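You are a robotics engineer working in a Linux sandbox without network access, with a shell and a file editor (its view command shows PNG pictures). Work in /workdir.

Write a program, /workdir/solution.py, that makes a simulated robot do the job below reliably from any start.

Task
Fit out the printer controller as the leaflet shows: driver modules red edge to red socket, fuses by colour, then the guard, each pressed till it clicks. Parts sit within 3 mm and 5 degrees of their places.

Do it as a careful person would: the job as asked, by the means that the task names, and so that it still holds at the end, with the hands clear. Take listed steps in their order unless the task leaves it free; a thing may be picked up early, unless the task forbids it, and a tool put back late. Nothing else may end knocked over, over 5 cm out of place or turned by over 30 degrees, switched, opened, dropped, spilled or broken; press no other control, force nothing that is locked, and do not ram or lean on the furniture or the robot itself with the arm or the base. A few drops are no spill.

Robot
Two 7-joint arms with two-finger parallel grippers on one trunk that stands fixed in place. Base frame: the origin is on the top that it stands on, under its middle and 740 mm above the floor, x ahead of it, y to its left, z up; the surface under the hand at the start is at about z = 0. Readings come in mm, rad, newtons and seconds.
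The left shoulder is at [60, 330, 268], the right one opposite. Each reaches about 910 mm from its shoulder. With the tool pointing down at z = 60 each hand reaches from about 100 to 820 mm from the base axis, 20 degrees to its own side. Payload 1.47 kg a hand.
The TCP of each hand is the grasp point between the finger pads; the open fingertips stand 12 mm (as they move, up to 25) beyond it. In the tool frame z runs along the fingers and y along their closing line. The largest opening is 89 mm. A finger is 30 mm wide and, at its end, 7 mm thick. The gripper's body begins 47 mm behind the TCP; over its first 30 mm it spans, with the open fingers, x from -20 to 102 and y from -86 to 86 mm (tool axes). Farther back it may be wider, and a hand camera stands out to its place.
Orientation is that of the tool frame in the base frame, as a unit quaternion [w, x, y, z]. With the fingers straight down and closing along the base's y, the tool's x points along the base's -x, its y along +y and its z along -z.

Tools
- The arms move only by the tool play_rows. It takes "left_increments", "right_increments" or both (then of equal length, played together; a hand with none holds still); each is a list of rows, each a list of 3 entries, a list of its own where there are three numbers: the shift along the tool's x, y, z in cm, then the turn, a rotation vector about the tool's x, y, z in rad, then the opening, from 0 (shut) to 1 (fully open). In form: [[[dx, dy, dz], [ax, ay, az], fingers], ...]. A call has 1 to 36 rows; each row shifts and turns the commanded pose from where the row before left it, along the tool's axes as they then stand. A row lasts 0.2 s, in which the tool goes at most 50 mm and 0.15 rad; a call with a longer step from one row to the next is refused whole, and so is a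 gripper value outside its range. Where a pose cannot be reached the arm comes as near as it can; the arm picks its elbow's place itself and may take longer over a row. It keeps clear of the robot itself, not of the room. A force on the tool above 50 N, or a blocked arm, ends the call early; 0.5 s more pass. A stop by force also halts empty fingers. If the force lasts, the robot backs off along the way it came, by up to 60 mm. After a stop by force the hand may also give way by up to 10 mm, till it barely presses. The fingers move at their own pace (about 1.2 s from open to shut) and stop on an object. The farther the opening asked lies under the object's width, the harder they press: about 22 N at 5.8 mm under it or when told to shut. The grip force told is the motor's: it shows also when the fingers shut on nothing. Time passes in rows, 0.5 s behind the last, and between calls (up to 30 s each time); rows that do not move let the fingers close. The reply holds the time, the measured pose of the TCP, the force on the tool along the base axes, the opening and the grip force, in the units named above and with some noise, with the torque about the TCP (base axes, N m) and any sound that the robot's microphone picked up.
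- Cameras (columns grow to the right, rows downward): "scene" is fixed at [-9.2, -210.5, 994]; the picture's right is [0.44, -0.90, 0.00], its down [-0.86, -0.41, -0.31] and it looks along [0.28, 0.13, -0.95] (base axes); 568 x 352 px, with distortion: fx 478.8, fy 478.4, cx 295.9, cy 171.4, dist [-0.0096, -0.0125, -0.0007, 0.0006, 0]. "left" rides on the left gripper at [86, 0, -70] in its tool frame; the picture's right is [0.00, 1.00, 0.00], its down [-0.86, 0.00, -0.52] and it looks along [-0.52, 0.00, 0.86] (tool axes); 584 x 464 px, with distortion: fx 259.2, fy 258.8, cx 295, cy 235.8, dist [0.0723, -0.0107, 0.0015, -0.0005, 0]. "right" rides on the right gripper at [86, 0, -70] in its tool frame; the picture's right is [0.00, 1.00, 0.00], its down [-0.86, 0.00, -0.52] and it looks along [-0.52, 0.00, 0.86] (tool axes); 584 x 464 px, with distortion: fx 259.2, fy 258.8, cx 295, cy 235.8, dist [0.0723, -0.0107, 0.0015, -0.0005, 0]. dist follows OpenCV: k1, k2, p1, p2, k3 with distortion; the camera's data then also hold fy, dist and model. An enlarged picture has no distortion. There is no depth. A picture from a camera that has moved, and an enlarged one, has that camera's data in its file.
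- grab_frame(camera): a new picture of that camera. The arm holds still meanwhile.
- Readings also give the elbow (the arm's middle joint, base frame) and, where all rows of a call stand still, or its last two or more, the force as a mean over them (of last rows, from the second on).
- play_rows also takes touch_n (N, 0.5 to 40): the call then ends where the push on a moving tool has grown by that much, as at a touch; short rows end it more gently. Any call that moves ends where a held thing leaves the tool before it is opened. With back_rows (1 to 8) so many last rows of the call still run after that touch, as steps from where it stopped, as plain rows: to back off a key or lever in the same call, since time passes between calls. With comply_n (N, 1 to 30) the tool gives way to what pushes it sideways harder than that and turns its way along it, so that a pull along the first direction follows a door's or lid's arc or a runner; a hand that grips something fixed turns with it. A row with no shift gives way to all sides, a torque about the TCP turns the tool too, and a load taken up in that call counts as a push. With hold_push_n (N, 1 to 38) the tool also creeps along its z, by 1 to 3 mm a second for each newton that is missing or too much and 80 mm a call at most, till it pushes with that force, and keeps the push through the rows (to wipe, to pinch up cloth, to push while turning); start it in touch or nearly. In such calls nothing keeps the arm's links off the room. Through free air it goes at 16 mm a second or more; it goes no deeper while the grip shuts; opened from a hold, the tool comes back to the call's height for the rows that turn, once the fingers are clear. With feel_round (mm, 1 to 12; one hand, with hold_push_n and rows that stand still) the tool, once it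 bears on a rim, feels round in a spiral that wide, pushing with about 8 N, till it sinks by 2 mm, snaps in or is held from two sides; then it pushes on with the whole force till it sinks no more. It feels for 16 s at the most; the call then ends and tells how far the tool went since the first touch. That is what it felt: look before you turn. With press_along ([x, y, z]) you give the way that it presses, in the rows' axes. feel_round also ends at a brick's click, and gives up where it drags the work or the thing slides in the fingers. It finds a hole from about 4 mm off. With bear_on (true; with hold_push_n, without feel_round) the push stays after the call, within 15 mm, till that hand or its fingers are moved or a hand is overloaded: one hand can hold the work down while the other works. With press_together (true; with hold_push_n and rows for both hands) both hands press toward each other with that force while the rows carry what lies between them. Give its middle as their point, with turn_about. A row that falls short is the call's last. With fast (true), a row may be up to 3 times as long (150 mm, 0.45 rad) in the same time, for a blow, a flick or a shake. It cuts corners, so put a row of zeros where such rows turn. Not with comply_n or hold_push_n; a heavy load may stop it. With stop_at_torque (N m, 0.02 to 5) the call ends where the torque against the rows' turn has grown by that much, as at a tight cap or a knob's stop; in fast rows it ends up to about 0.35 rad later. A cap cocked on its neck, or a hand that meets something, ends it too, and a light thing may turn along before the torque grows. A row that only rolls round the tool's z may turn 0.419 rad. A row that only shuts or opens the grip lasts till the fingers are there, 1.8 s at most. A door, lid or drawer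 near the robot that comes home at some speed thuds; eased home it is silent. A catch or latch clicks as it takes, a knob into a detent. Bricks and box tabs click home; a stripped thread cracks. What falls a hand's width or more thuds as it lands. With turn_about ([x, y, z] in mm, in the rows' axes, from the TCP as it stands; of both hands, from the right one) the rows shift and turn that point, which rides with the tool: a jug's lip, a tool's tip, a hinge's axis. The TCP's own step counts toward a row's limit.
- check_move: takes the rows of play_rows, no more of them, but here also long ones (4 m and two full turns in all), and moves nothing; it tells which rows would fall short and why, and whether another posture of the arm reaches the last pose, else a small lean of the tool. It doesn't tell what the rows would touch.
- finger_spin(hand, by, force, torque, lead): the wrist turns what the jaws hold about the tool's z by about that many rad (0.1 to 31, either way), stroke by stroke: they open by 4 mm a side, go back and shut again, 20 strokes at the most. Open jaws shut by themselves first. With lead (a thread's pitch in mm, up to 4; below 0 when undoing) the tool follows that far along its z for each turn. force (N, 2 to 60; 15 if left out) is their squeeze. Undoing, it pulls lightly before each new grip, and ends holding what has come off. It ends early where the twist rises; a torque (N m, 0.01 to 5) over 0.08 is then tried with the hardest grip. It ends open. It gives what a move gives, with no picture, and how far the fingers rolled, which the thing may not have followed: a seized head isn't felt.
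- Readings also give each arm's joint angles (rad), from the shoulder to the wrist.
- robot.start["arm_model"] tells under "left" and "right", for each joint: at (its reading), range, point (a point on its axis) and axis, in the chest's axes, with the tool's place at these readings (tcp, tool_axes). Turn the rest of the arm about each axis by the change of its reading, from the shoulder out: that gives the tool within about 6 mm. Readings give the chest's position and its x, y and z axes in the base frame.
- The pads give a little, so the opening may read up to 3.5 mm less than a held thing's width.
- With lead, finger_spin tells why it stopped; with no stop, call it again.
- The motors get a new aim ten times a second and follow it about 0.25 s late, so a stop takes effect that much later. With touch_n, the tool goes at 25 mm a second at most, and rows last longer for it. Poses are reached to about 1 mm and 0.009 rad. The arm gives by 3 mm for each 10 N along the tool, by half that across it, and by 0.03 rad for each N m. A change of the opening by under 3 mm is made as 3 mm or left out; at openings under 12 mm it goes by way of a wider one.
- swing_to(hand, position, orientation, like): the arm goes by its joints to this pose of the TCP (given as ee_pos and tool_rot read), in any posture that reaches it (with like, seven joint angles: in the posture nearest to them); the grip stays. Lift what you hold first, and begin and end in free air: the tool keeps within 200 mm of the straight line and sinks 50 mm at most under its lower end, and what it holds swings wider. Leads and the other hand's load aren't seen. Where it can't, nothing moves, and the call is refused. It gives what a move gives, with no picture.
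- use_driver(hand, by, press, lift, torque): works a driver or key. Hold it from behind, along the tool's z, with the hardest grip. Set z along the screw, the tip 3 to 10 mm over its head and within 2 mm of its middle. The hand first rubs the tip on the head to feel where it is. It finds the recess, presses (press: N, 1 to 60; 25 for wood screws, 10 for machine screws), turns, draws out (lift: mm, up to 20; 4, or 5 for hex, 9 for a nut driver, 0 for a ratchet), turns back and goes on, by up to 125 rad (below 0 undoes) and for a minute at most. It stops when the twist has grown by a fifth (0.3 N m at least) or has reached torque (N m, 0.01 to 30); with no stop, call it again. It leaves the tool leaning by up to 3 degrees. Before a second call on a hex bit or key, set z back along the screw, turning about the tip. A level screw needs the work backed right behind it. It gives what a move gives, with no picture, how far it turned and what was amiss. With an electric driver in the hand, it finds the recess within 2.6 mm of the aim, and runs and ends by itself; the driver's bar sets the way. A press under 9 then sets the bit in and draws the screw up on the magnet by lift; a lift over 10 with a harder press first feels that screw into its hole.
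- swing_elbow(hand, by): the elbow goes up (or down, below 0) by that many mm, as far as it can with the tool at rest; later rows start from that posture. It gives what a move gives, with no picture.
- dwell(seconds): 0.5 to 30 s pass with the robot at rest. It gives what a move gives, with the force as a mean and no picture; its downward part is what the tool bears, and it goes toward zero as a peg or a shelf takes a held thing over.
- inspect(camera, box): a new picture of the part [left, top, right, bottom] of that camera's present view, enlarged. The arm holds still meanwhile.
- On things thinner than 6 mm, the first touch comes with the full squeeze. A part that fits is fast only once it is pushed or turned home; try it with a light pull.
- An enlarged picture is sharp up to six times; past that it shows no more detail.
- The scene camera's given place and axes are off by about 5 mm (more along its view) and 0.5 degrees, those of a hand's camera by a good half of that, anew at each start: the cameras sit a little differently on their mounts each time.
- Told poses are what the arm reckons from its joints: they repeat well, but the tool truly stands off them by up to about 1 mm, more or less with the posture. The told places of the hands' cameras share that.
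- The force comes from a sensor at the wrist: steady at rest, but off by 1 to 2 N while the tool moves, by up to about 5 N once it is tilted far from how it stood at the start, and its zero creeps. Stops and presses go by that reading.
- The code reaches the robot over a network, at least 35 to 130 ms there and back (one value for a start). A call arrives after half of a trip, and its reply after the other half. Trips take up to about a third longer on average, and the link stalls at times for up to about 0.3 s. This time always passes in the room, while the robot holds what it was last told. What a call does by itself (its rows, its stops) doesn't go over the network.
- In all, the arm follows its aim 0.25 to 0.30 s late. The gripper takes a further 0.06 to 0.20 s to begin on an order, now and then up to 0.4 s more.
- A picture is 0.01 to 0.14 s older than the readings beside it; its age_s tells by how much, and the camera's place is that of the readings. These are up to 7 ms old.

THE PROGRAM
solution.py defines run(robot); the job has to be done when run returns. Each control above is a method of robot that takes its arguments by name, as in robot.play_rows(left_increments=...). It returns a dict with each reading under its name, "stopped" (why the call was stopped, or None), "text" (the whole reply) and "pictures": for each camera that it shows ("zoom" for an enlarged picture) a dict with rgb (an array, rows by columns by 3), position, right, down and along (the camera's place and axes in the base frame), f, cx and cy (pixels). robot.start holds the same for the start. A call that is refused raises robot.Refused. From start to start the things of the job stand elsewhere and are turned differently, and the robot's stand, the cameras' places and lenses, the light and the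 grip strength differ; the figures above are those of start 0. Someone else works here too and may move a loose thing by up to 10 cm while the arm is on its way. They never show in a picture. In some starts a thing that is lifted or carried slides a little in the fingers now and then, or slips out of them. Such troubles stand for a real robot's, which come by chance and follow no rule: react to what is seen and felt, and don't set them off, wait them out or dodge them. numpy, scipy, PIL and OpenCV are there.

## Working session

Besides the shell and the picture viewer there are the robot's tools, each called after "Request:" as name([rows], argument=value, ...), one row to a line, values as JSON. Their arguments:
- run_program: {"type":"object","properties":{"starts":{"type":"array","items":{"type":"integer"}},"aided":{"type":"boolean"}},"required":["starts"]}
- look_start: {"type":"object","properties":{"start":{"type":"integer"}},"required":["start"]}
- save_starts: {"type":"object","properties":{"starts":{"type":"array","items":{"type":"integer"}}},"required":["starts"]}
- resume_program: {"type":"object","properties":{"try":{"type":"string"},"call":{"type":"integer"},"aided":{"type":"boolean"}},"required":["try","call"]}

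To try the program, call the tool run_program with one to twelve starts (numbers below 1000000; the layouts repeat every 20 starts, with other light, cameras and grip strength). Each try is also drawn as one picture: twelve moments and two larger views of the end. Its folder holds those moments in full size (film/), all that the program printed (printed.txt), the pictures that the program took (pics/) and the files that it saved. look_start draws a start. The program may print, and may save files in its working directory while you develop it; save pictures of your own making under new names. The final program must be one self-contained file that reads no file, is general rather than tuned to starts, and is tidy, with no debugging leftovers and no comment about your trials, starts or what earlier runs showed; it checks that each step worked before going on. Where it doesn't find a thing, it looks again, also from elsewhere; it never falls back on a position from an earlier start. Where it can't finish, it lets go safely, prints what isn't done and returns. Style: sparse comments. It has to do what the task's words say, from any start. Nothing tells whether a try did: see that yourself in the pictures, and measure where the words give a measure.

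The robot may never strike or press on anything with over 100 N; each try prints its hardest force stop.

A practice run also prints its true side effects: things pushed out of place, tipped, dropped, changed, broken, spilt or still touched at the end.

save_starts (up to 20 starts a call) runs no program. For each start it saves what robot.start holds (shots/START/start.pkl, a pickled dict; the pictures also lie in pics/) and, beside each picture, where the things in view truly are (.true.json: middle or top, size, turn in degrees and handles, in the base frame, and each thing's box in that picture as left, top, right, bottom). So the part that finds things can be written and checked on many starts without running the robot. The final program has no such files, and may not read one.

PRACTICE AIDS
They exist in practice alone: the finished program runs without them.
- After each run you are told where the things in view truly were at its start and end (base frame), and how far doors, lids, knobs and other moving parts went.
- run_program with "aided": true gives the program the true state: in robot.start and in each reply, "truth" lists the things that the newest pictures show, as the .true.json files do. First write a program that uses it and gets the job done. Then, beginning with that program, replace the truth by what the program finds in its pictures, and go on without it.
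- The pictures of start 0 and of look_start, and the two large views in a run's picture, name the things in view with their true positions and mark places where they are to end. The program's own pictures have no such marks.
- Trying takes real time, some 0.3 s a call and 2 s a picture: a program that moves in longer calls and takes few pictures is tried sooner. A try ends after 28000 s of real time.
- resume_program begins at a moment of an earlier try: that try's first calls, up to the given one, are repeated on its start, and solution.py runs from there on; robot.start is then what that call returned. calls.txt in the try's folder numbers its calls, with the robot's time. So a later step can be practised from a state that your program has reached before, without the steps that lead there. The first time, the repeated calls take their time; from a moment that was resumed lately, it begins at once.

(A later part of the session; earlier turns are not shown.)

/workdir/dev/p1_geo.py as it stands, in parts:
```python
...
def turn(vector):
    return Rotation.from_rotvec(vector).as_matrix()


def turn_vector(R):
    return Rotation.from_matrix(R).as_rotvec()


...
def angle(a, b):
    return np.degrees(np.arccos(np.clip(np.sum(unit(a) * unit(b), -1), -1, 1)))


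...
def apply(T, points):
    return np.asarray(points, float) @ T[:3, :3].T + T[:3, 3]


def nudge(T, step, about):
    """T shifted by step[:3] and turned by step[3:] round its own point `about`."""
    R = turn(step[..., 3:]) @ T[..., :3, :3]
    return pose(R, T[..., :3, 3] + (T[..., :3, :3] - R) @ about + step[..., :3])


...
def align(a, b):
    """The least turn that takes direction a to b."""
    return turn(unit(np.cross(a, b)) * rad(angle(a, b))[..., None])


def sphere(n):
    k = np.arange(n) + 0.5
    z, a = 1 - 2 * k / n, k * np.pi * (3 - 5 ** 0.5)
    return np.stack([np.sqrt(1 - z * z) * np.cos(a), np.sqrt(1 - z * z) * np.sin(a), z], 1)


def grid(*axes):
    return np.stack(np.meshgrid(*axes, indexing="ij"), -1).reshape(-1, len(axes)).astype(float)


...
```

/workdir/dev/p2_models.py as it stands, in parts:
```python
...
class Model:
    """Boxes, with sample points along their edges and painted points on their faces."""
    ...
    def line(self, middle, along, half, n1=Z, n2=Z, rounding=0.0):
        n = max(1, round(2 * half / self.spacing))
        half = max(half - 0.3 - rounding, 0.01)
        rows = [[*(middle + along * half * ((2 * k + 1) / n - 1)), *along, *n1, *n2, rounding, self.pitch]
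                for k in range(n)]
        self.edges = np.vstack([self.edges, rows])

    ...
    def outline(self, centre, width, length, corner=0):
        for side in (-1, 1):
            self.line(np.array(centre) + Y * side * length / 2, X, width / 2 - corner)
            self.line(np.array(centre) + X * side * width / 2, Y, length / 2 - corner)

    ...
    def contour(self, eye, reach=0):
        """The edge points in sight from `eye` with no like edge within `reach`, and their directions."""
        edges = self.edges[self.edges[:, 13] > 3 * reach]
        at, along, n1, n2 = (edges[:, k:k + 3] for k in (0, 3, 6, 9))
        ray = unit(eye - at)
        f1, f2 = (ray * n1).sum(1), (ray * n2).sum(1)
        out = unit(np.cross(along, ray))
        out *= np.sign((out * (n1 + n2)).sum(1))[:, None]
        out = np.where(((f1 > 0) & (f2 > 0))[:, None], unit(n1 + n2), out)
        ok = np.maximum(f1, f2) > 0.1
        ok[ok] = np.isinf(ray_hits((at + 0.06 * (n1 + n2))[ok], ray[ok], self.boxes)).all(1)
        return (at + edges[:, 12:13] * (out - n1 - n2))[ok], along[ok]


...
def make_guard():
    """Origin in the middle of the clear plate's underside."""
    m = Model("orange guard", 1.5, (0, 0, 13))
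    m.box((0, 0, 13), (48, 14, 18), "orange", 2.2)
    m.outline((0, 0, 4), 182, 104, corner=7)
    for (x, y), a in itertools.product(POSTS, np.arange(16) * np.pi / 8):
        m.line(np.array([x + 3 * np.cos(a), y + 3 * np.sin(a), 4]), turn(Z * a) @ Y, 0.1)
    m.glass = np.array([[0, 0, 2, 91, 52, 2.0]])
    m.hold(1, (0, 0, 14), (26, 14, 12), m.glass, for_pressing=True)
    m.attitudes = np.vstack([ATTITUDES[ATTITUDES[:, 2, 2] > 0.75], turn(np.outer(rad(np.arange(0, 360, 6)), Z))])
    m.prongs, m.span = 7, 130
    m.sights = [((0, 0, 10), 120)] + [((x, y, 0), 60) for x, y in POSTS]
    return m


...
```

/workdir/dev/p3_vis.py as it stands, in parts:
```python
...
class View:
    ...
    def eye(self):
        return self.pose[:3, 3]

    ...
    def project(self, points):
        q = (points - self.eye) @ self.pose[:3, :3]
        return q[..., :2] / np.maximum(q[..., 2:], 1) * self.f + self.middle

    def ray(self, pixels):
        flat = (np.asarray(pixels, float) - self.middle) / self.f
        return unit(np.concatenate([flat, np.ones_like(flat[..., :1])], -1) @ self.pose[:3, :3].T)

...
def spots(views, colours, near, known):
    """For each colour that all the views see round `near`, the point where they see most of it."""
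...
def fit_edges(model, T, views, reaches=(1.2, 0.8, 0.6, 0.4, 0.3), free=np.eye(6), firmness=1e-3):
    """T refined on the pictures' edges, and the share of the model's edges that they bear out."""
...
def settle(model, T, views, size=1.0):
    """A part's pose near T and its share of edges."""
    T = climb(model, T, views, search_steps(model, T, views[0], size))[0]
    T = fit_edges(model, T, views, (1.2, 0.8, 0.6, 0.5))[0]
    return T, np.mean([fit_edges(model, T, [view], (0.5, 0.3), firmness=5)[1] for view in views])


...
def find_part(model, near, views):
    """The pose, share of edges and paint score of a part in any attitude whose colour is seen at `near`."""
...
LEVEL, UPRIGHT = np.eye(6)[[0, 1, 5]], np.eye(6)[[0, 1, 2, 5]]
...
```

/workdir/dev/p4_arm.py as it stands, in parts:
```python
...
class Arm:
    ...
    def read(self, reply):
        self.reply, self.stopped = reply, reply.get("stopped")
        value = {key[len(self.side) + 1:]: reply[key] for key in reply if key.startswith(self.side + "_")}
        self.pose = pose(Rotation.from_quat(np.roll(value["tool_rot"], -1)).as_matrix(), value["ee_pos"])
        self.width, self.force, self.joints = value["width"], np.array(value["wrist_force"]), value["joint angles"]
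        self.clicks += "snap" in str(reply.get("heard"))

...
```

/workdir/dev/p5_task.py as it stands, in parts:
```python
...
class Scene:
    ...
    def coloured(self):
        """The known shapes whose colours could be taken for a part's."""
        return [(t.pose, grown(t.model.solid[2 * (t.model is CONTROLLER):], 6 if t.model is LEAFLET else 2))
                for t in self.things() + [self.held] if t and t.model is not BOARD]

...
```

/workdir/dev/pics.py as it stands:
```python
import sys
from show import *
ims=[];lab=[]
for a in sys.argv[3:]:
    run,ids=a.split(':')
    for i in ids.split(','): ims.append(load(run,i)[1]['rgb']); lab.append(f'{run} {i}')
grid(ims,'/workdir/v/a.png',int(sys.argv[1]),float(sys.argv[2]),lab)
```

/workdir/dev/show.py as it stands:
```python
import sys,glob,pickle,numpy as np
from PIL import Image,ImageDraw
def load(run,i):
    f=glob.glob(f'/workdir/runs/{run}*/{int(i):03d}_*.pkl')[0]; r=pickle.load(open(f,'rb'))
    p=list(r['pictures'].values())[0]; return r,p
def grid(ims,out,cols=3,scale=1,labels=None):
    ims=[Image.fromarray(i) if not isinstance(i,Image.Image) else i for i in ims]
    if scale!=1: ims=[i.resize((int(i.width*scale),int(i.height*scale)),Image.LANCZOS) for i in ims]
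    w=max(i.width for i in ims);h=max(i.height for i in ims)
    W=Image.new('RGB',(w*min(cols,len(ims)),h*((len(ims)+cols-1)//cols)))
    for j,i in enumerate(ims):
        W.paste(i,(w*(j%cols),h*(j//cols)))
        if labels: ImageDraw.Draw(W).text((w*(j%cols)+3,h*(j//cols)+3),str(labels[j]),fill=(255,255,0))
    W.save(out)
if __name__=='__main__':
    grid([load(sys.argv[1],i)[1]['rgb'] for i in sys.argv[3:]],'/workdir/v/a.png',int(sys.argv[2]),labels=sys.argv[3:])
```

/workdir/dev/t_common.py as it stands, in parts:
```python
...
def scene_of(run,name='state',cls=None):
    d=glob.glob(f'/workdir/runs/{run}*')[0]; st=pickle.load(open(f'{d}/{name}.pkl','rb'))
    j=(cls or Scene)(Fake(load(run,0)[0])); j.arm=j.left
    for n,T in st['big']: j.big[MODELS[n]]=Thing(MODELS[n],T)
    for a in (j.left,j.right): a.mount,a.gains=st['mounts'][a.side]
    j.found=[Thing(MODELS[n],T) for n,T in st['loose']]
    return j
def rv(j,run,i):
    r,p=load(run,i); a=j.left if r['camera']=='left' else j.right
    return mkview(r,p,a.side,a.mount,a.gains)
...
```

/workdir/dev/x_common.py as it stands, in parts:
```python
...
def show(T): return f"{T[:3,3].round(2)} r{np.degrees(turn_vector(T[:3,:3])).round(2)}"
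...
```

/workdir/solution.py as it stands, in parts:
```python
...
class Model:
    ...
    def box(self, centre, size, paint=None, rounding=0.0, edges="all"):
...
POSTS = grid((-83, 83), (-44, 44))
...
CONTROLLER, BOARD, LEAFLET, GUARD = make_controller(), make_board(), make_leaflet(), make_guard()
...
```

```bash
cd /workdir; python3 - <<'E'
import json,glob
for s in range(20):
    fs=glob.glob(f'shots/{s}/pics/*.true.json')
    seen={}
    for f in fs:
        d=json.load(open(f))
        for t in (d if isinstance(d,list) else d.get('things',d)):
            if t['name'] in('board guard','printer controller','module board','controller leaflet'): seen[t['name']]=t
    print(s,' | '.join(f"{k.split()[-1]} {t.get('centre')} tilt {t.get('tilt')} turn {t.get('turn',t.get('yaw'))}" for k,t in sorted(seen.items())))
print(seen.get('board guard'))
E
cd dev; ONLY=guard python3 t_parts.py 016_start0 016_start22 016_start23 016_start24
```

```text
0 guard [275.0, -443.0, 20.0] tilt 0 turn -51.0 | leaflet [499.0, -207.0, 133.0] tilt 0 turn -92.0 | board [290.0, 15.0, 10.0] tilt 0 turn -90.0 | controller [304.0, -179.0, 40.0] tilt 0 turn -81.0
1 guard [221.0, -416.0, 20.0] tilt 0 turn 81.0 | leaflet [473.0, -85.0, 133.0] tilt 0 turn -85.0 | board [240.0, 65.0, 10.0] tilt 0 turn -90.0 | controller [227.0, -151.0, 40.0] tilt 0 turn 3.0
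2 guard [248.0, -365.0, 20.0] tilt 0 turn -71.0 | leaflet [518.0, -217.0, 133.0] tilt 0 turn -89.0 | board [290.0, 115.0, 10.0] tilt 0 turn -90.0 | controller [277.0, -72.0, 40.0] tilt 0 turn 168.0
3 guard [288.0, -453.0, 20.0] tilt 0 turn 106.0 | leaflet [516.0, -227.0, 133.0] tilt 0 turn -87.0 | board [293.0, 23.0, 10.0] tilt 0 turn -85.0 | controller [306.0, -183.0, 40.0] tilt 0 turn 76.0
4 guard [250.0, -460.0, 20.0] tilt 0 turn 111.0 | leaflet [487.0, -264.0, 133.0] tilt 0 turn -91.0 | board [282.0, 38.0, 10.0] tilt 0 turn -106.0 | controller [258.0, -156.0, 40.0] tilt 0 turn -175.0
5 guard [263.0, -475.0, 20.0] tilt 0 turn 165.0 | leaflet [448.0, -147.0, 133.0] tilt 0 turn -88.0 | board [242.0, 80.0, 10.0] tilt 0 turn -93.0 | controller [219.0, -141.0, 40.0] tilt 0 turn -116.0
6 guard [257.0, -510.0, 20.0] tilt 0 turn -11.0 | leaflet [440.0, -208.0, 133.0] tilt 0 turn -92.0 | board [240.0, 15.0, 10.0] tilt 0 turn -90.0 | controller [219.0, -211.0, 40.0] tilt 0 turn -89.0
7 guard [221.0, -489.0, 20.0] tilt 0 turn -148.0 | leaflet [462.0, -247.0, 133.0] tilt 0 turn -92.0 | board [237.0, 39.0, 10.0] tilt 0 turn -109.0 | controller [226.0, -179.0, 40.0] tilt 0 turn -102.0
8 guard [245.0, -576.0, 20.0] tilt 5 turn 151.0 | leaflet [519.0, -153.0, 133.0] tilt 0 turn -92.0 | board [290.0, -35.0, 10.0] tilt 0 turn -90.0 | controller [292.0, -255.0, 40.0] tilt 0 turn -92.0
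9 guard [260.0, -329.0, 20.0] tilt 0 turn -115.0 | leaflet [514.0, -84.0, 133.0] tilt 0 turn -92.0 | board [293.0, 117.0, 10.0] tilt 0 turn -91.0 | controller [305.0, -81.0, 40.0] tilt 0 turn -95.0
10 guard [197.0, -478.0, 20.0] tilt 0 turn -134.0 | leaflet [471.0, -169.0, 133.0] tilt 0 turn -85.0 | board [240.0, 15.0, 10.0] tilt 0 turn -90.0 | controller [203.0, -172.0, 40.0] tilt 0 turn 166.0
11 guard [215.0, -466.0, 20.0] tilt 0 turn -31.0 | leaflet [469.0, -318.0, 133.0] tilt 0 turn -97.0 | board [240.0, -35.0, 10.0] tilt 0 turn -90.0 | controller [242.0, -250.0, 40.0] tilt 0 turn -82.0
12 guard [290.0, -363.0, 20.0] tilt 0 turn -110.0 | leaflet [511.0, 35.0, 133.0] tilt 0 turn -95.0 | board [290.0, 115.0, 10.0] tilt 0 turn -90.0 | controller [265.0, -109.0, 40.0] tilt 0 turn -88.0
13 guard [225.0, -423.0, 20.0] tilt 0 turn -41.0 | leaflet [520.0, -190.0, 133.0] tilt 0 turn -90.0 | board [290.0, 15.0, 10.0] tilt 0 turn -90.0 | controller [296.0, -168.0, 40.0] tilt 0 turn -20.0
14 guard [329.0, -368.0, 20.0] tilt 0 turn -92.0 | leaflet [512.0, -111.0, 133.0] tilt 0 turn -89.0 | board [290.0, 115.0, 10.0] tilt 0 turn -90.0 | controller [266.0, -101.0, 40.0] tilt 0 turn -85.0
15 guard [246.0, -459.0, 20.0] tilt 0 turn -85.0 | leaflet [458.0, -178.0, 133.0] tilt 0 turn -91.0 | board [240.0, 15.0, 10.0] tilt 0 turn -90.0 | controller [216.0, -192.0, 40.0] tilt 0 turn -88.0
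16 guard [281.0, -271.0, 20.0] tilt 0 turn 97.0 | leaflet [493.0, -130.0, 133.0] tilt 0 turn -90.0 | board [285.0, 105.0, 10.0] tilt 0 turn -84.0 | controller [268.0, -71.0, 40.0] tilt 0 turn -167.0
17 guard [239.0, -375.0, 20.0] tilt 0 turn -59.0 | leaflet [471.0, -114.0, 133.0] tilt 0 turn -94.0 | board [249.0, 110.0, 10.0] tilt 0 turn -92.0 | controller [242.0, -90.0, 40.0] tilt 0 turn -100.0
18 guard [262.0, -400.0, 20.0] tilt 0 turn 2.0 | leaflet [489.0, -144.0, 133.0] tilt 0 turn -90.0 | board [290.0, 115.0, 10.0] tilt 0 turn -90.0 | controller [299.0, -87.0, 40.0] tilt 0 turn -102.0
19 guard [279.0, -308.0, 20.0] tilt 0 turn 120.0 | leaflet [523.0, -79.0, 133.0] tilt 0 turn -82.0 | board [289.0, 107.0, 10.0] tilt 0 turn -94.0 | controller [279.0, -65.0, 40.0] tilt 0 turn -176.0
{'name': 'board guard', 'centre': [279.0, -308.0, 20.0], 'size': [182.0, 104.0, 22.0], 'yaw': 120.0, 'tilt': 0, 'foot_top_z': [9.0, 31.0]}
016_start0 101 BAD orange guard 0.31 790 board guard [0, -1, -1] 5/0 [] 1.0s
016_start22 138 BAD orange guard 0.22 752 board guard [-1, 1, -1] 8/0 [] 0.8s
016_start22 144 BAD orange guard 0.32 760 board guard [0, 1, 1] 6/0 [] 0.9s
016_start22 148 BAD orange guard 0.53 735 board guard [0, 0, 1] 3/0 [] 1.0s
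016_start23 148 BAD orange guard 0.47 793 board guard [0, 0, 1] 4/0 [] 1.0s
016_start23 153 BAD orange guard 0.53 773 board guard [0, 0, 1] 3/0 [] 1.1s
016_start23 158 BAD orange guard 0.22 794 board guard [-1, 1, -1] 21/0 [] 0.9s
016_start24 158 BAD orange guard 0.54 749 board guard [1, 0, 2] 4/0 [] 1.1s
016_start24 166 BAD orange guard 0.49 771 board guard [1, 0, 1] 4/0 [] 1.1s
016_start24 182 ok  orange guard 0.49 665 board guard [0, -1, 0] 3/0 [] 1.1s
```

```bash
cd /workdir; ls shots/8/pics; python3 dev/pics.py 3 1.0 016_start0:100,101 016_start23:147,148,157,158 ; python3 - <<'E'
import json,glob
for f in glob.glob('shots/8/pics/*scene*.true.json'):
    d=json.load(open(f))
    for t in (d if isinstance(d,list) else d.get('things',d)): print(t)
E
```

```text
000_left.json
000_left.png
000_left.true.json
000_right.json
000_right.png
000_right.true.json
000_scene.json
000_scene.png
000_scene.true.json
{'name': 'printer controller', 'centre': [292.0, -255.0, 40.0], 'size': [200.0, 110.0, 79.0], 'yaw': -92.0, 'tilt': 0, 'foot_top_z': [0.0, 79.0], 'box': [234, 108, 334, 170]}
{'name': 'blue driver module', 'centre': [317.0, 15.0, 16.0], 'size': [15.0, 20.0, 23.0], 'yaw': 107.0, 'tilt': 97, 'foot_top_z': [7.0, 25.0], 'box': [153, 146, 168, 159]}
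{'name': 'blue driver module', 'centre': [252.0, -141.0, 7.0], 'size': [15.0, 20.0, 23.0], 'yaw': -92.0, 'tilt': 97, 'foot_top_z': [-2.0, 16.0], 'box': [230, 160, 244, 171]}
{'name': 'blue driver module', 'centre': [278.0, -76.0, 16.0], 'size': [15.0, 20.0, 23.0], 'yaw': 32.0, 'tilt': 97, 'foot_top_z': [7.0, 25.0], 'box': [198, 154, 212, 168]}
{'name': 'gold driver module', 'centre': [244.0, 66.0, 7.0], 'size': [15.0, 20.0, 23.0], 'yaw': 119.0, 'tilt': 97, 'foot_top_z': [-2.0, 16.0], 'box': [137, 186, 151, 198]}
{'name': 'red blade fuse', 'centre': [392.0, -56.0, 2.0], 'size': [19.0, 5.0, 19.0], 'yaw': 96.0, 'tilt': 86, 'foot_top_z': [-1.0, 6.0], 'box': [183, 111, 193, 121]}
{'name': 'blue blade fuse', 'centre': [345.0, -26.0, 11.0], 'size': [19.0, 5.0, 19.0], 'yaw': 0.0, 'tilt': 86, 'foot_top_z': [8.0, 15.0], 'box': [173, 132, 182, 142]}
{'name': 'board guard', 'centre': [245.0, -576.0, 20.0], 'size': [182.0, 104.0, 22.0], 'yaw': 151.0, 'tilt': 5, 'foot_top_z': [0.0, 39.0], 'box': [433, 86, 461, 168]}
{'name': 'controller leaflet', 'centre': [519.0, -153.0, 133.0], 'size': [420.0, 193.0, 265.0], 'yaw': -92.0, 'tilt': 0, 'foot_top_z': [0.0, 265.0], 'box': [98, -13, 313, 110]}
{'name': 'guard board', 'centre': [309.0, -514.0, 5.0], 'size': [196.0, 120.0, 9.0], 'yaw': -89.0, 'tilt': 0, 'foot_top_z': [0.0, 9.0]}
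{'name': 'module board', 'centre': [290.0, -35.0, 10.0], 'size': [130.0, 150.0, 19.0], 'yaw': -90.0, 'tilt': 0, 'foot_top_z': [0.0, 19.0], 'box': [151, 122, 222, 201]}
```

View /workdir/v/a.png

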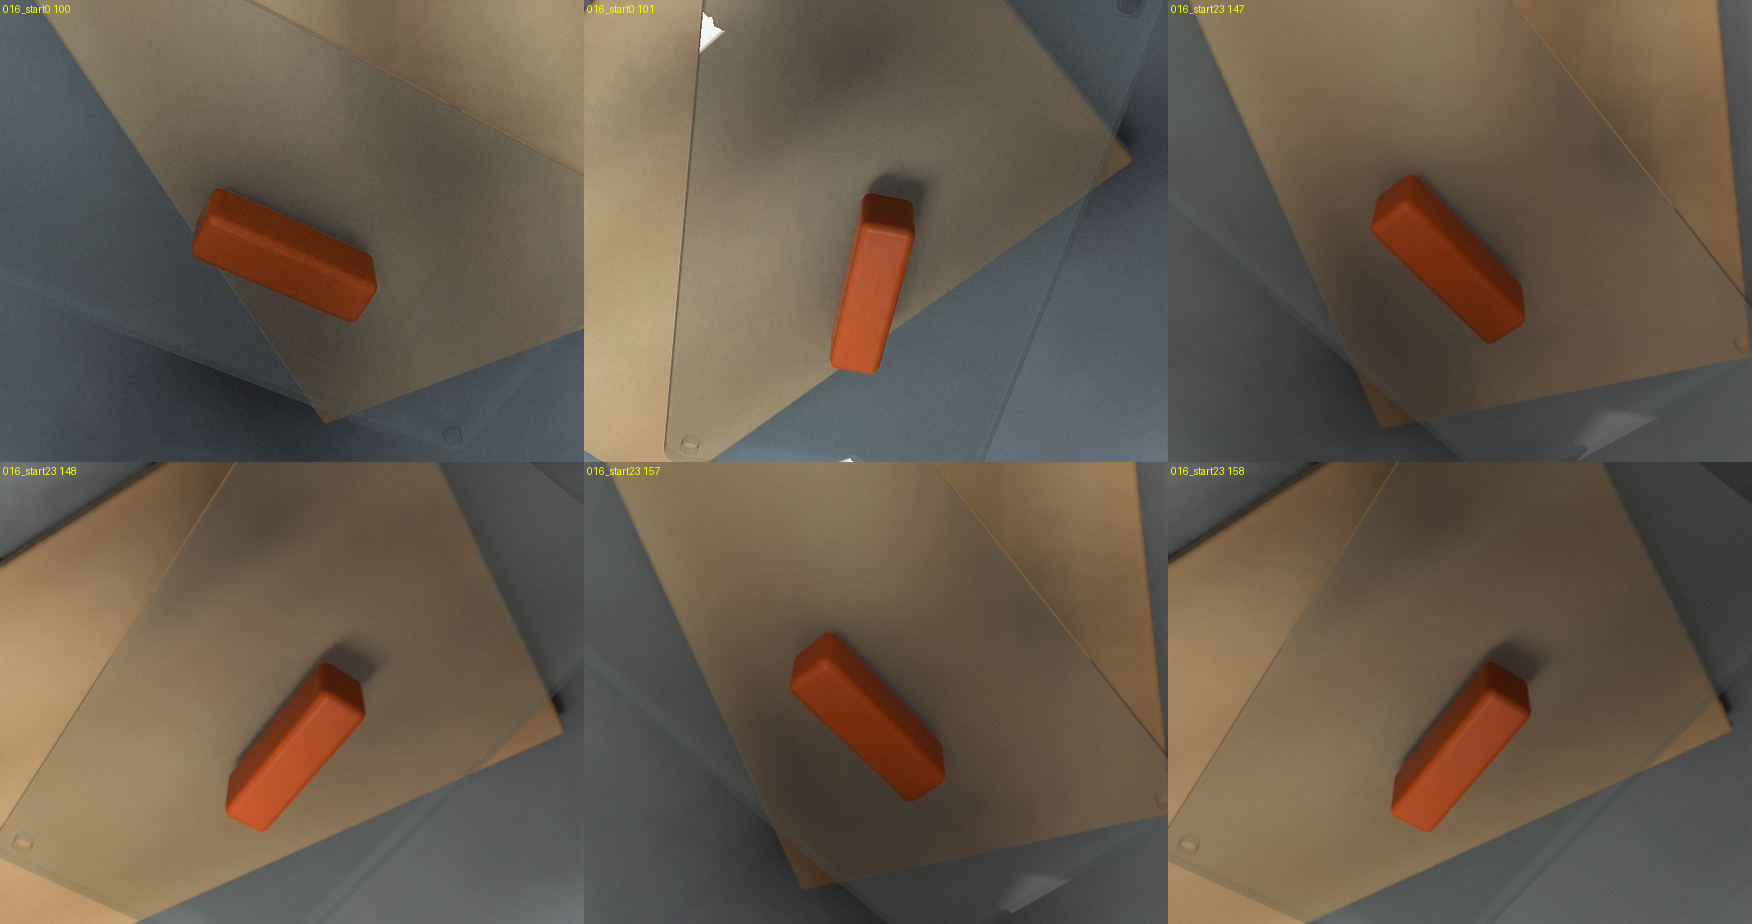

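```bash
cd /workdir/dev; python3 - <<'E'
import re
s=open('p3_vis.py').read()
s=s.replace("T = fit_edges(model, T, views, (1.2, 0.8, 0.6, 0.5))[0]","T = fit_edges(model, T, views, np.geomspace(model.span / 50, 0.5, model.span // 15))[0]")
open('p3_vis.py','w').write(s)
s=open('p2_models.py').read()
s=s.replace('''"orange", 2.2)
    m.outline''','''"orange", 2.2)
    m.pitch = 2
    m.outline''')
open('p2_models.py','w').write(s)
E
ONLY=guard python3 t_parts.py 016_start0 016_start22 016_start23 016_start24
```

```text
016_start0 101 BAD orange guard 0.45 741 board guard [0, 0, 1] 4/0 [] 1.3s
016_start22 138 BAD orange guard 0.46 734 board guard [1, 0, 3] 5/0 [] 1.2s
016_start22 144 BAD orange guard 0.50 728 board guard [0, 1, 2] 4/0 [] 1.1s
016_start22 148 BAD orange guard 0.54 734 board guard [0, 0, 1] 4/0 [] 1.1s
016_start23 148 ok  orange guard 0.51 761 board guard [1, 0, 1] 3/0 [] 1.1s
016_start23 153 BAD orange guard 0.54 787 board guard [0, 1, 1] 3/0 [] 1.2s
016_start23 158 BAD orange guard 0.50 762 board guard [1, 1, 1] 3/0 [] 1.2s
016_start24 158 BAD orange guard 0.46 777 board guard [0, 0, 1] 5/0 [] 1.1s
016_start24 166 ok  orange guard 0.47 763 board guard [0, 0, 1] 2/0 [] 1.2s
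016_start24 182 ok  orange guard 0.64 658 board guard [0, -1, 1] 1/0 [] 1.2s
```

View /workdir/v/a.png

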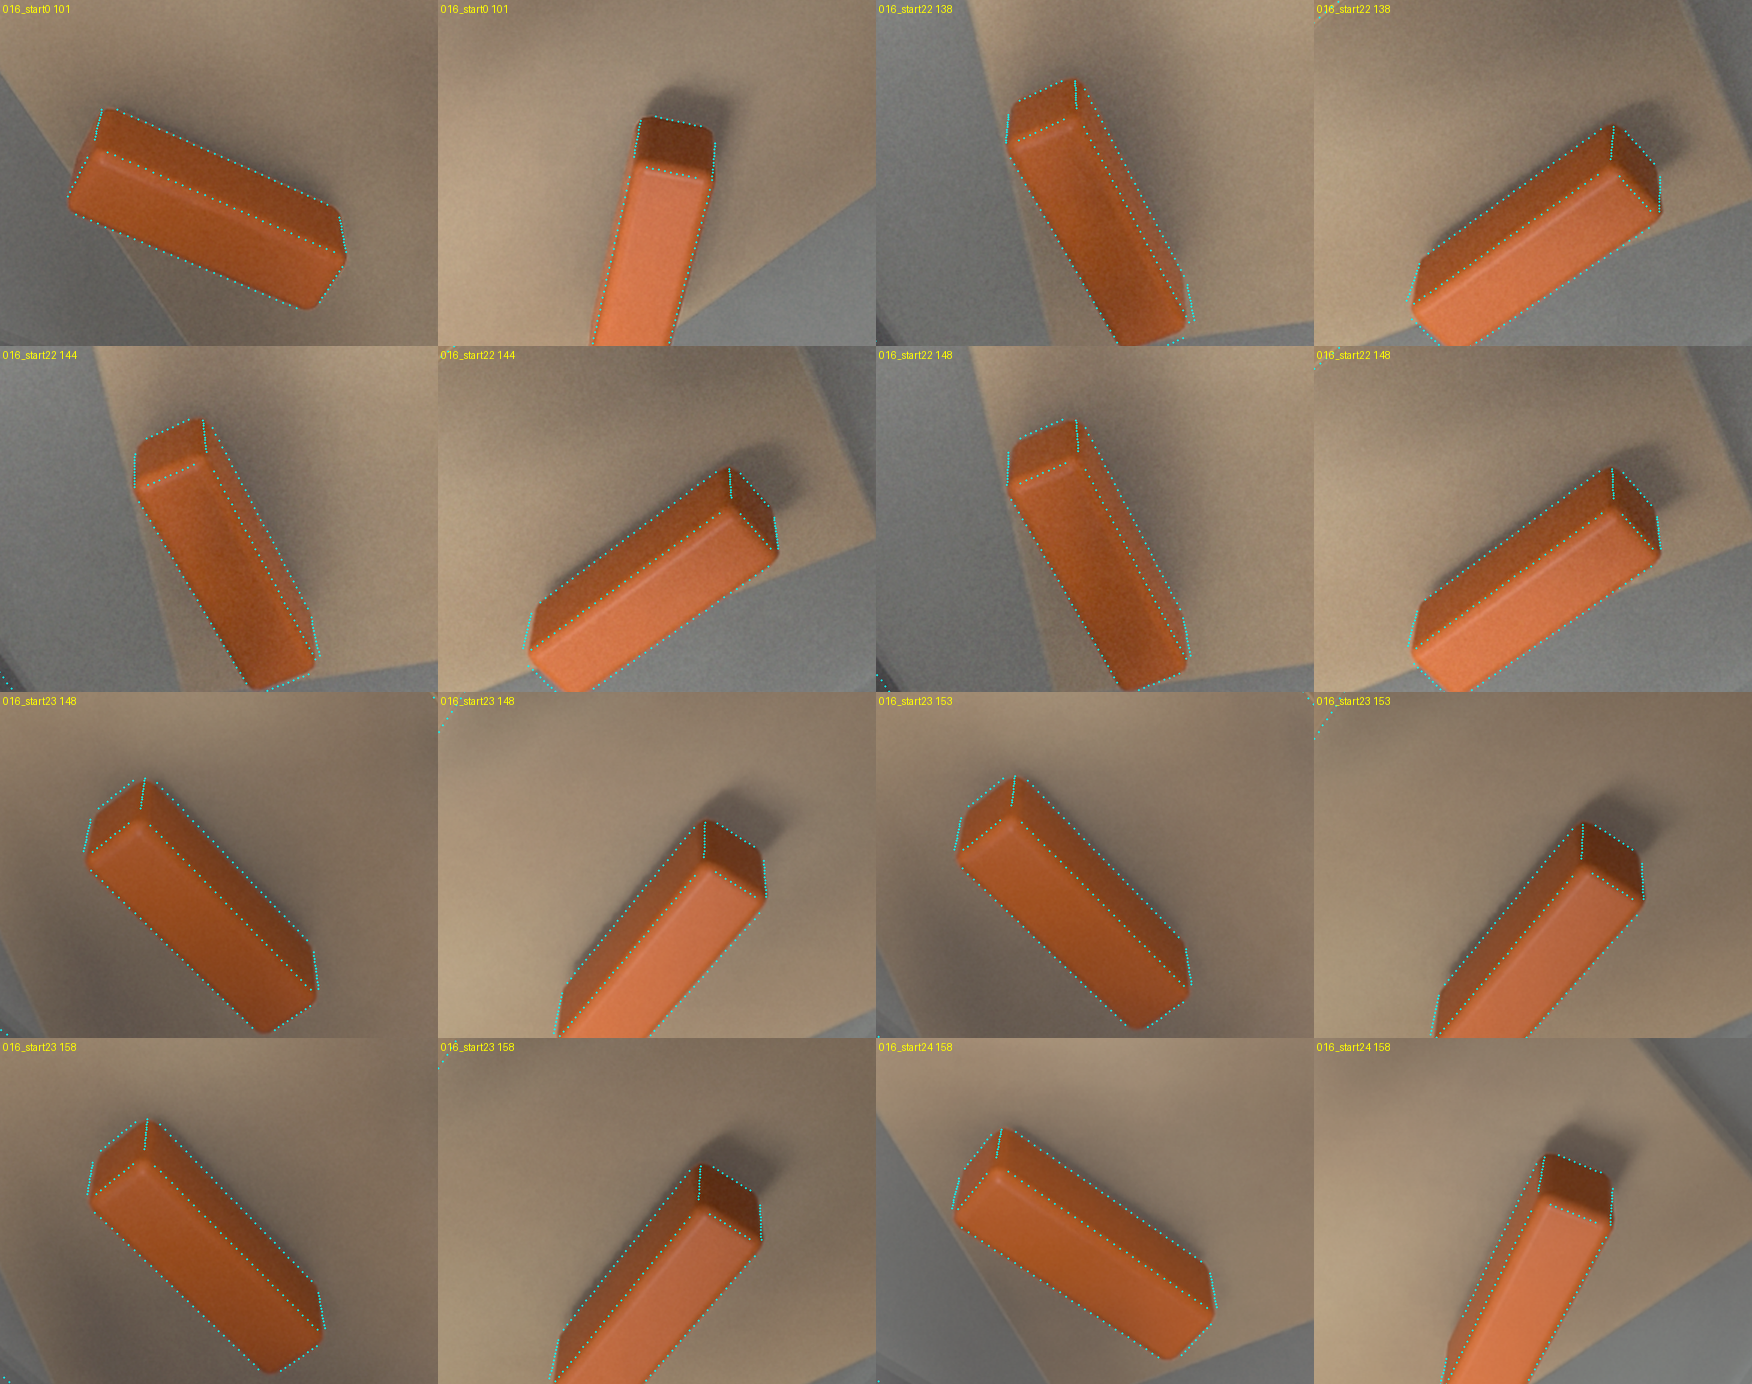

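```bash
cd /workdir/dev; cat > t_gd.py <<'E'
from t_common import *
from scipy.spatial import ConvexHull
sets={'016_start0':[100,101],'016_start22':[137,138,143,144],'016_start23':[147,148,152,153],'016_start24':[157,158,165,166]}
data=[]
for run,ids in sets.items():
    j=scene_of(run); j.arm=j.right
    views=[rv(j,run,i) for i in ids]
    v=views[0]; near=v.eye+v.ray(v.size/2)*215
    seen=spots(views[:2],{'orange'},near,j.coloured())
    T=find_part(GUARD,seen['orange'],views[:2])[0]
    T=nudge(T,np.r_[0,0,0,turn_vector(align(T[:3,2],Z))],GUARD.centre)
    cs=[]
    for v in views:
        r,g,b=cv2.split(cv2.GaussianBlur(v.rgb,(0,0),0.7)); w=cv2.resize((r-g)/(r+g+10),None,fx=4,fy=4,interpolation=cv2.INTER_CUBIC)
        m=(w>0.25).astype(np.uint8); c=max(cv2.findContours(m,cv2.RETR_EXTERNAL,cv2.CHAIN_APPROX_NONE)[0],key=len)[::12,0]
        cs.append((c+.5)/4-.5)
    data.append((T,views,cs))
S=sphere(400)
def res(x,verbose=False):
    out=[]
    L,W,H,r=x[:4]
    P=(grid(*[(-1,1)]*3)*(np.array([L,W,H])/2-r))[:,None]+r*S
    P=P.reshape(-1,3)+(0,0,22-H/2)
    for k,(T,views,cs) in enumerate(data):
        s=x[4+4*k:8+4*k]; T=nudge(T,np.r_[s[:3],0,0,s[3]/100],GUARD.centre)
        if verbose: print(T[:3,3].round(2))
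        for v,c in zip(views,cs):
            h=ConvexHull(v.project(apply(T,P))).equations
            out.append((c@h[:,:2].T+h[:,2]).max(1)*215/v.f)
    return np.concatenate(out)
f=least_squares(res,np.r_[48,14,18,2.2,np.zeros(16)],loss='soft_l1',f_scale=.2,diff_step=None)
print(f.x[:4].round(2),np.sqrt(np.mean(f.fun**2))); res(f.x,True)
E
python3 t_gd.py
```

```text
[47.39 13.45 18.    2.29] 0.15177859422437953
[ 274.92 -443.37    9.98]
[ 248.32 -364.68   10.42]
[ 288.58 -452.82   10.14]
[ 250.31 -459.85    9.88]
```

```bash
cd /workdir/dev; python3 - <<'E'
s=open('p2_models.py').read()
s=s.replace("ok = np.maximum(f1, f2) > 0.1\n","ok = (np.maximum(f1, f2) > 0.1) & ((np.minimum(f1, f2) < 0) | (edges[:, 12] < 1))\n")
s=s.replace('"orange", 2.2)','"orange", 2.4)')
open('p2_models.py','w').write(s)
E
ONLY=guard python3 t_parts.py 016_start0 016_start22 016_start23 016_start24
```

```text
016_start0 101 ok  orange guard 0.46 725 board guard [0, 0, 1] 1/0 [] 1.4s
016_start22 138 BAD orange guard 0.49 748 board guard [0, 0, 2] 4/0 [] 1.1s
016_start22 144 BAD orange guard 0.53 723 board guard [0, 0, 1] 3/0 [] 1.1s
016_start22 148 ok  orange guard 0.57 726 board guard [0, 0, 1] 3/0 [] 1.1s
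016_start23 148 ok  orange guard 0.54 771 board guard [1, 0, 1] 2/0 [] 1.1s
016_start23 153 ok  orange guard 0.57 780 board guard [0, 0, 1] 3/0 [] 1.1s
016_start23 158 ok  orange guard 0.56 747 board guard [1, 1, 1] 3/0 [] 1.1s
016_start24 158 ok  orange guard 0.56 739 board guard [0, 0, 1] 2/0 [] 1.1s
016_start24 166 ok  orange guard 0.51 747 board guard [0, 0, 1] 2/0 [] 1.2s
016_start24 182 ok  orange guard 0.56 664 board guard [0, -1, 1] 2/0 [] 1.2s
```

View /workdir/v/a.png

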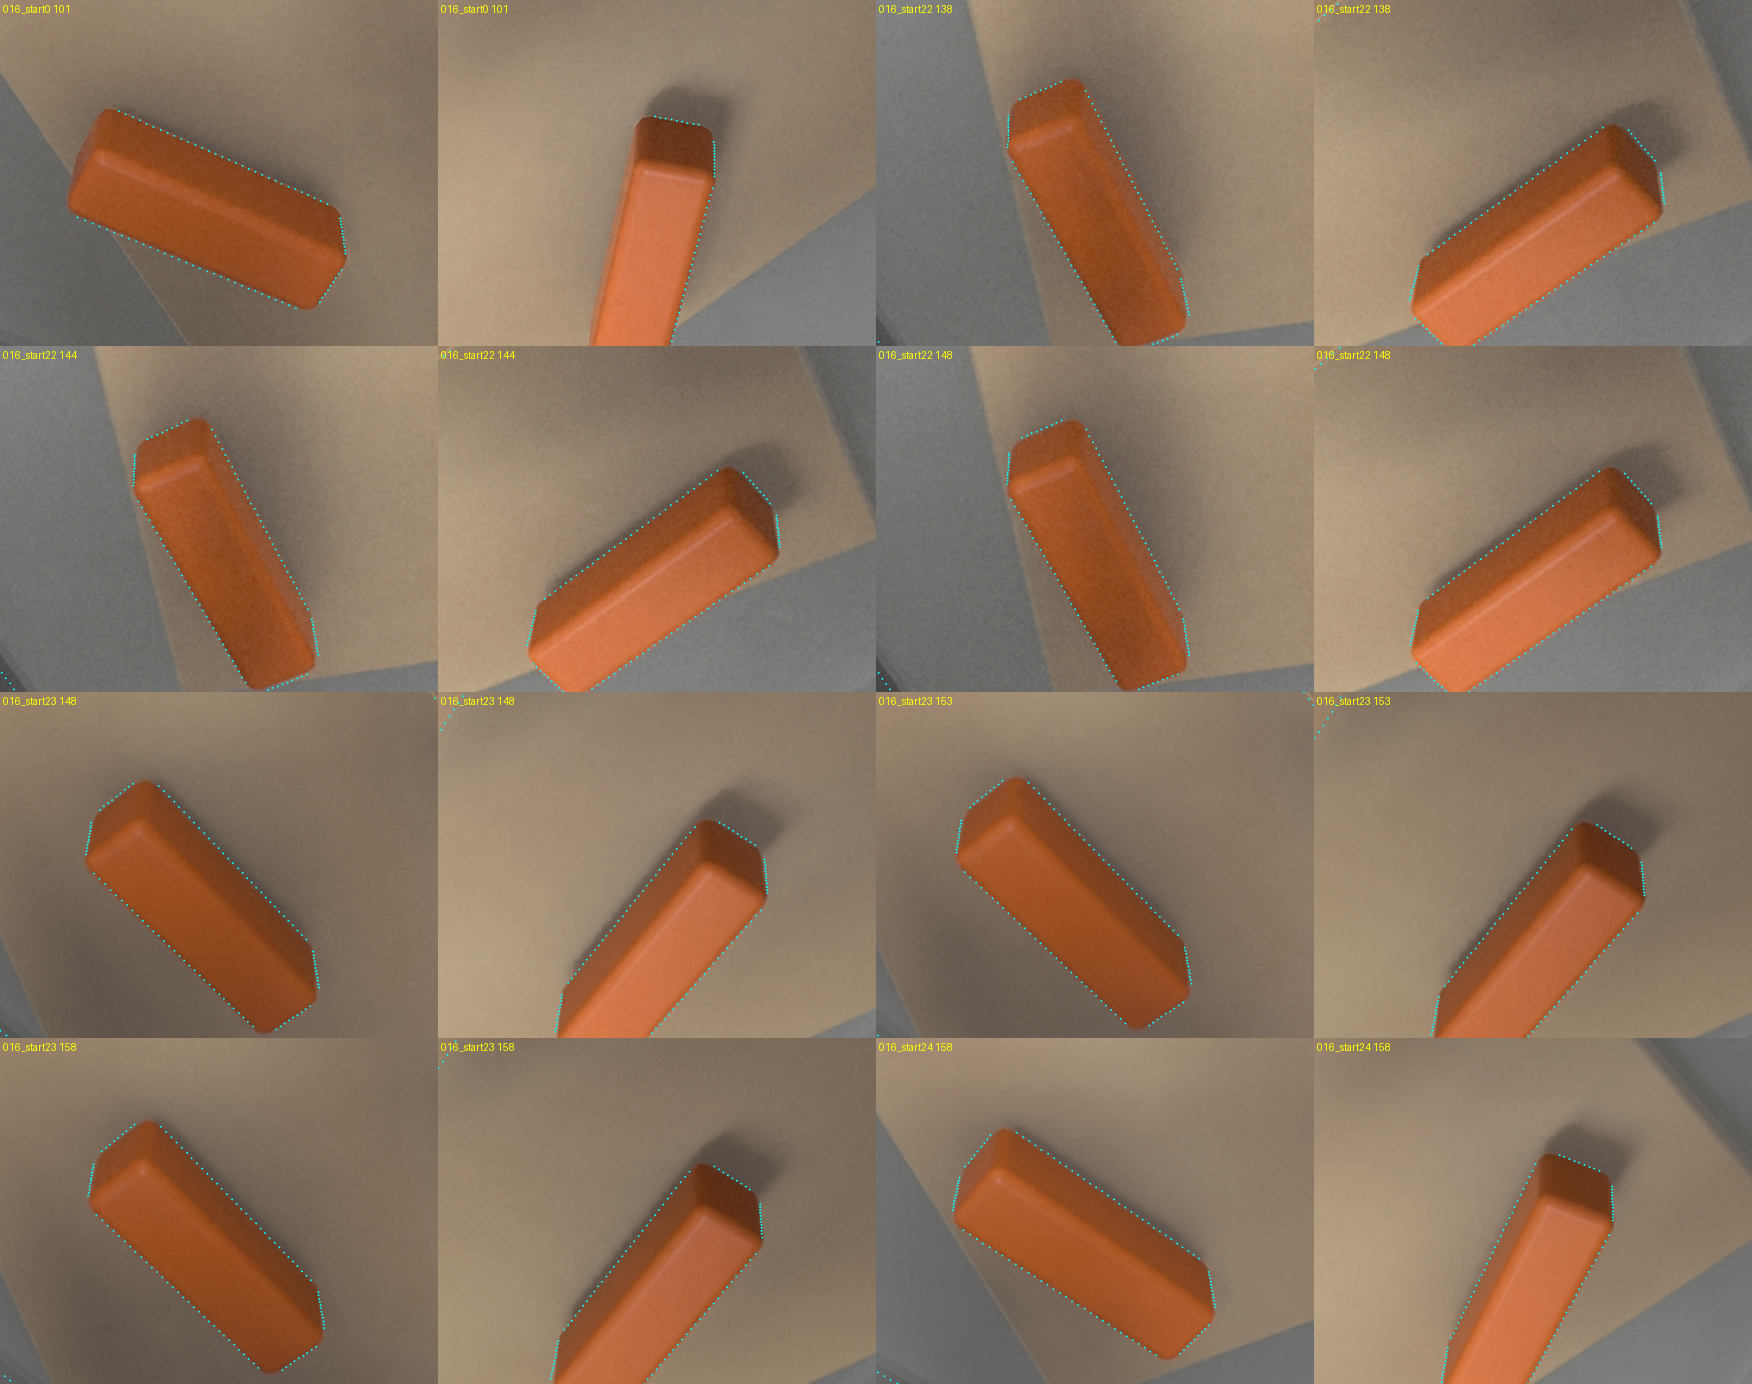

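```bash
cd /workdir/dev; cat > t_gd.py <<'E'
from t_common import *
sets={'016_start0':[100,101],'016_start22':[137,138,143,144],'016_start23':[147,148,152,153],'016_start24':[157,158,165,166]}
data=[]
for run,ids in sets.items():
    j=scene_of(run); j.arm=j.right
    views=[rv(j,run,i) for i in ids]
    v=views[0]; near=v.eye+v.ray(v.size/2)*215
    seen=spots(views[:2],{'orange'},near,j.coloured())
    T=find_part(GUARD,seen['orange'],views[:2])[0]
    T=nudge(T,np.r_[0,0,0,turn_vector(align(T[:3,2],Z))],GUARD.centre)
    data.append((T,views))
def mk(x,part='all'):
    L,W,H,r,zc,PL,PW,hr,zp=x
    m=Model("orange guard",1.5,(0,0,13))
    if part!='plate': m.box((0,0,zc),(L,W,H),"orange",r)
    else: m.box((0,0,zc),(L,W,H),"orange",r,edges=None)
    m.pitch=2
    if part!='handle':
        m.outline((0,0,zp),PL,PW,corner=7)
        for (a,b),t in itertools.product(POSTS,np.arange(16)*np.pi/8):
            m.line(np.array([a+hr*np.cos(t),b+hr*np.sin(t),zp]),turn(Z*t)@Y,0.1)
    return m
def ev(x,part='all',free=UPRIGHT):
    m=mk(x,part); return [fit_edges(m,T,vs,(2,1.2,.8,.6,.5,.5),free=free) for T,vs in data]
x=np.array([47.5,13.5,17.5,2.3,13,182,104,3,4.])
def search(idx,part):
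    global x
    best=np.mean([f[1] for f in ev(x,part)])
    for st in (.4,.2,.1):
        for it in range(2):
            for i in idx:
                for s in (-st,st):
                    y=x.copy(); y[i]+=s; v=np.mean([f[1] for f in ev(y,part)])
                    if v>best+1e-3: best,x=v,y
        print(x,best)
search([0,1,2,3],'handle')
for T,s in ev(x,'handle',np.eye(6)): print(show(T),s,angle(T[:3,2],Z))
search([4,5,6,7],'all')
for T,s in ev(x): print(show(T),s)
E
python3 t_gd.py
```

```text
[ 47.9  13.5  17.5   2.3  13.  182.  104.    3.    4. ] 0.8403764628612371
[ 47.9  13.5  17.5   2.3  13.  182.  104.    3.    4. ] 0.8403764628612371
[ 47.8  13.5  17.6   2.3  13.  182.  104.    3.    4. ] 0.8695521692464128
[ 275.25 -443.41    9.75] r[  0.96  -1.25 -50.57] 0.8639455782312925 1.5207181300308148
[ 248.47 -364.71   10.59] r[ -0.3   -0.25 108.72] 0.964622641509434 0.3347216857616831
[ 288.68 -452.77   10.27] r[  0.28  -0.46 -73.72] 0.7193396226415094 0.5028539301736968
[ 250.62 -459.68    9.97] r[ -0.72  -1.38 110.87] 0.9174528301886793 1.324639728477409
[ 47.8  13.5  17.6   2.3  13.  181.2 104.    3.    4. ] 0.7098787211266041
[ 47.8  13.5  17.6   2.3  13.  181.2 104.    3.    4. ] 0.7098787211266041
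[ 47.8  13.5  17.6   2.3  13.1 181.2 104.    3.    4. ] 0.7131794423635094
[ 275.   -443.45    9.7 ] r[  0.    0.  -50.9] 0.7533557046979866
[ 248.3  -364.59   10.24] r[ -0.    -0.   108.67] 0.7361563517915309
[ 288.53 -452.9     9.85] r[  0.    -0.   -73.84] 0.6206070287539937
[ 250.46 -459.89    9.98] r[ -0.    -0.   111.04] 0.7425986842105263
```

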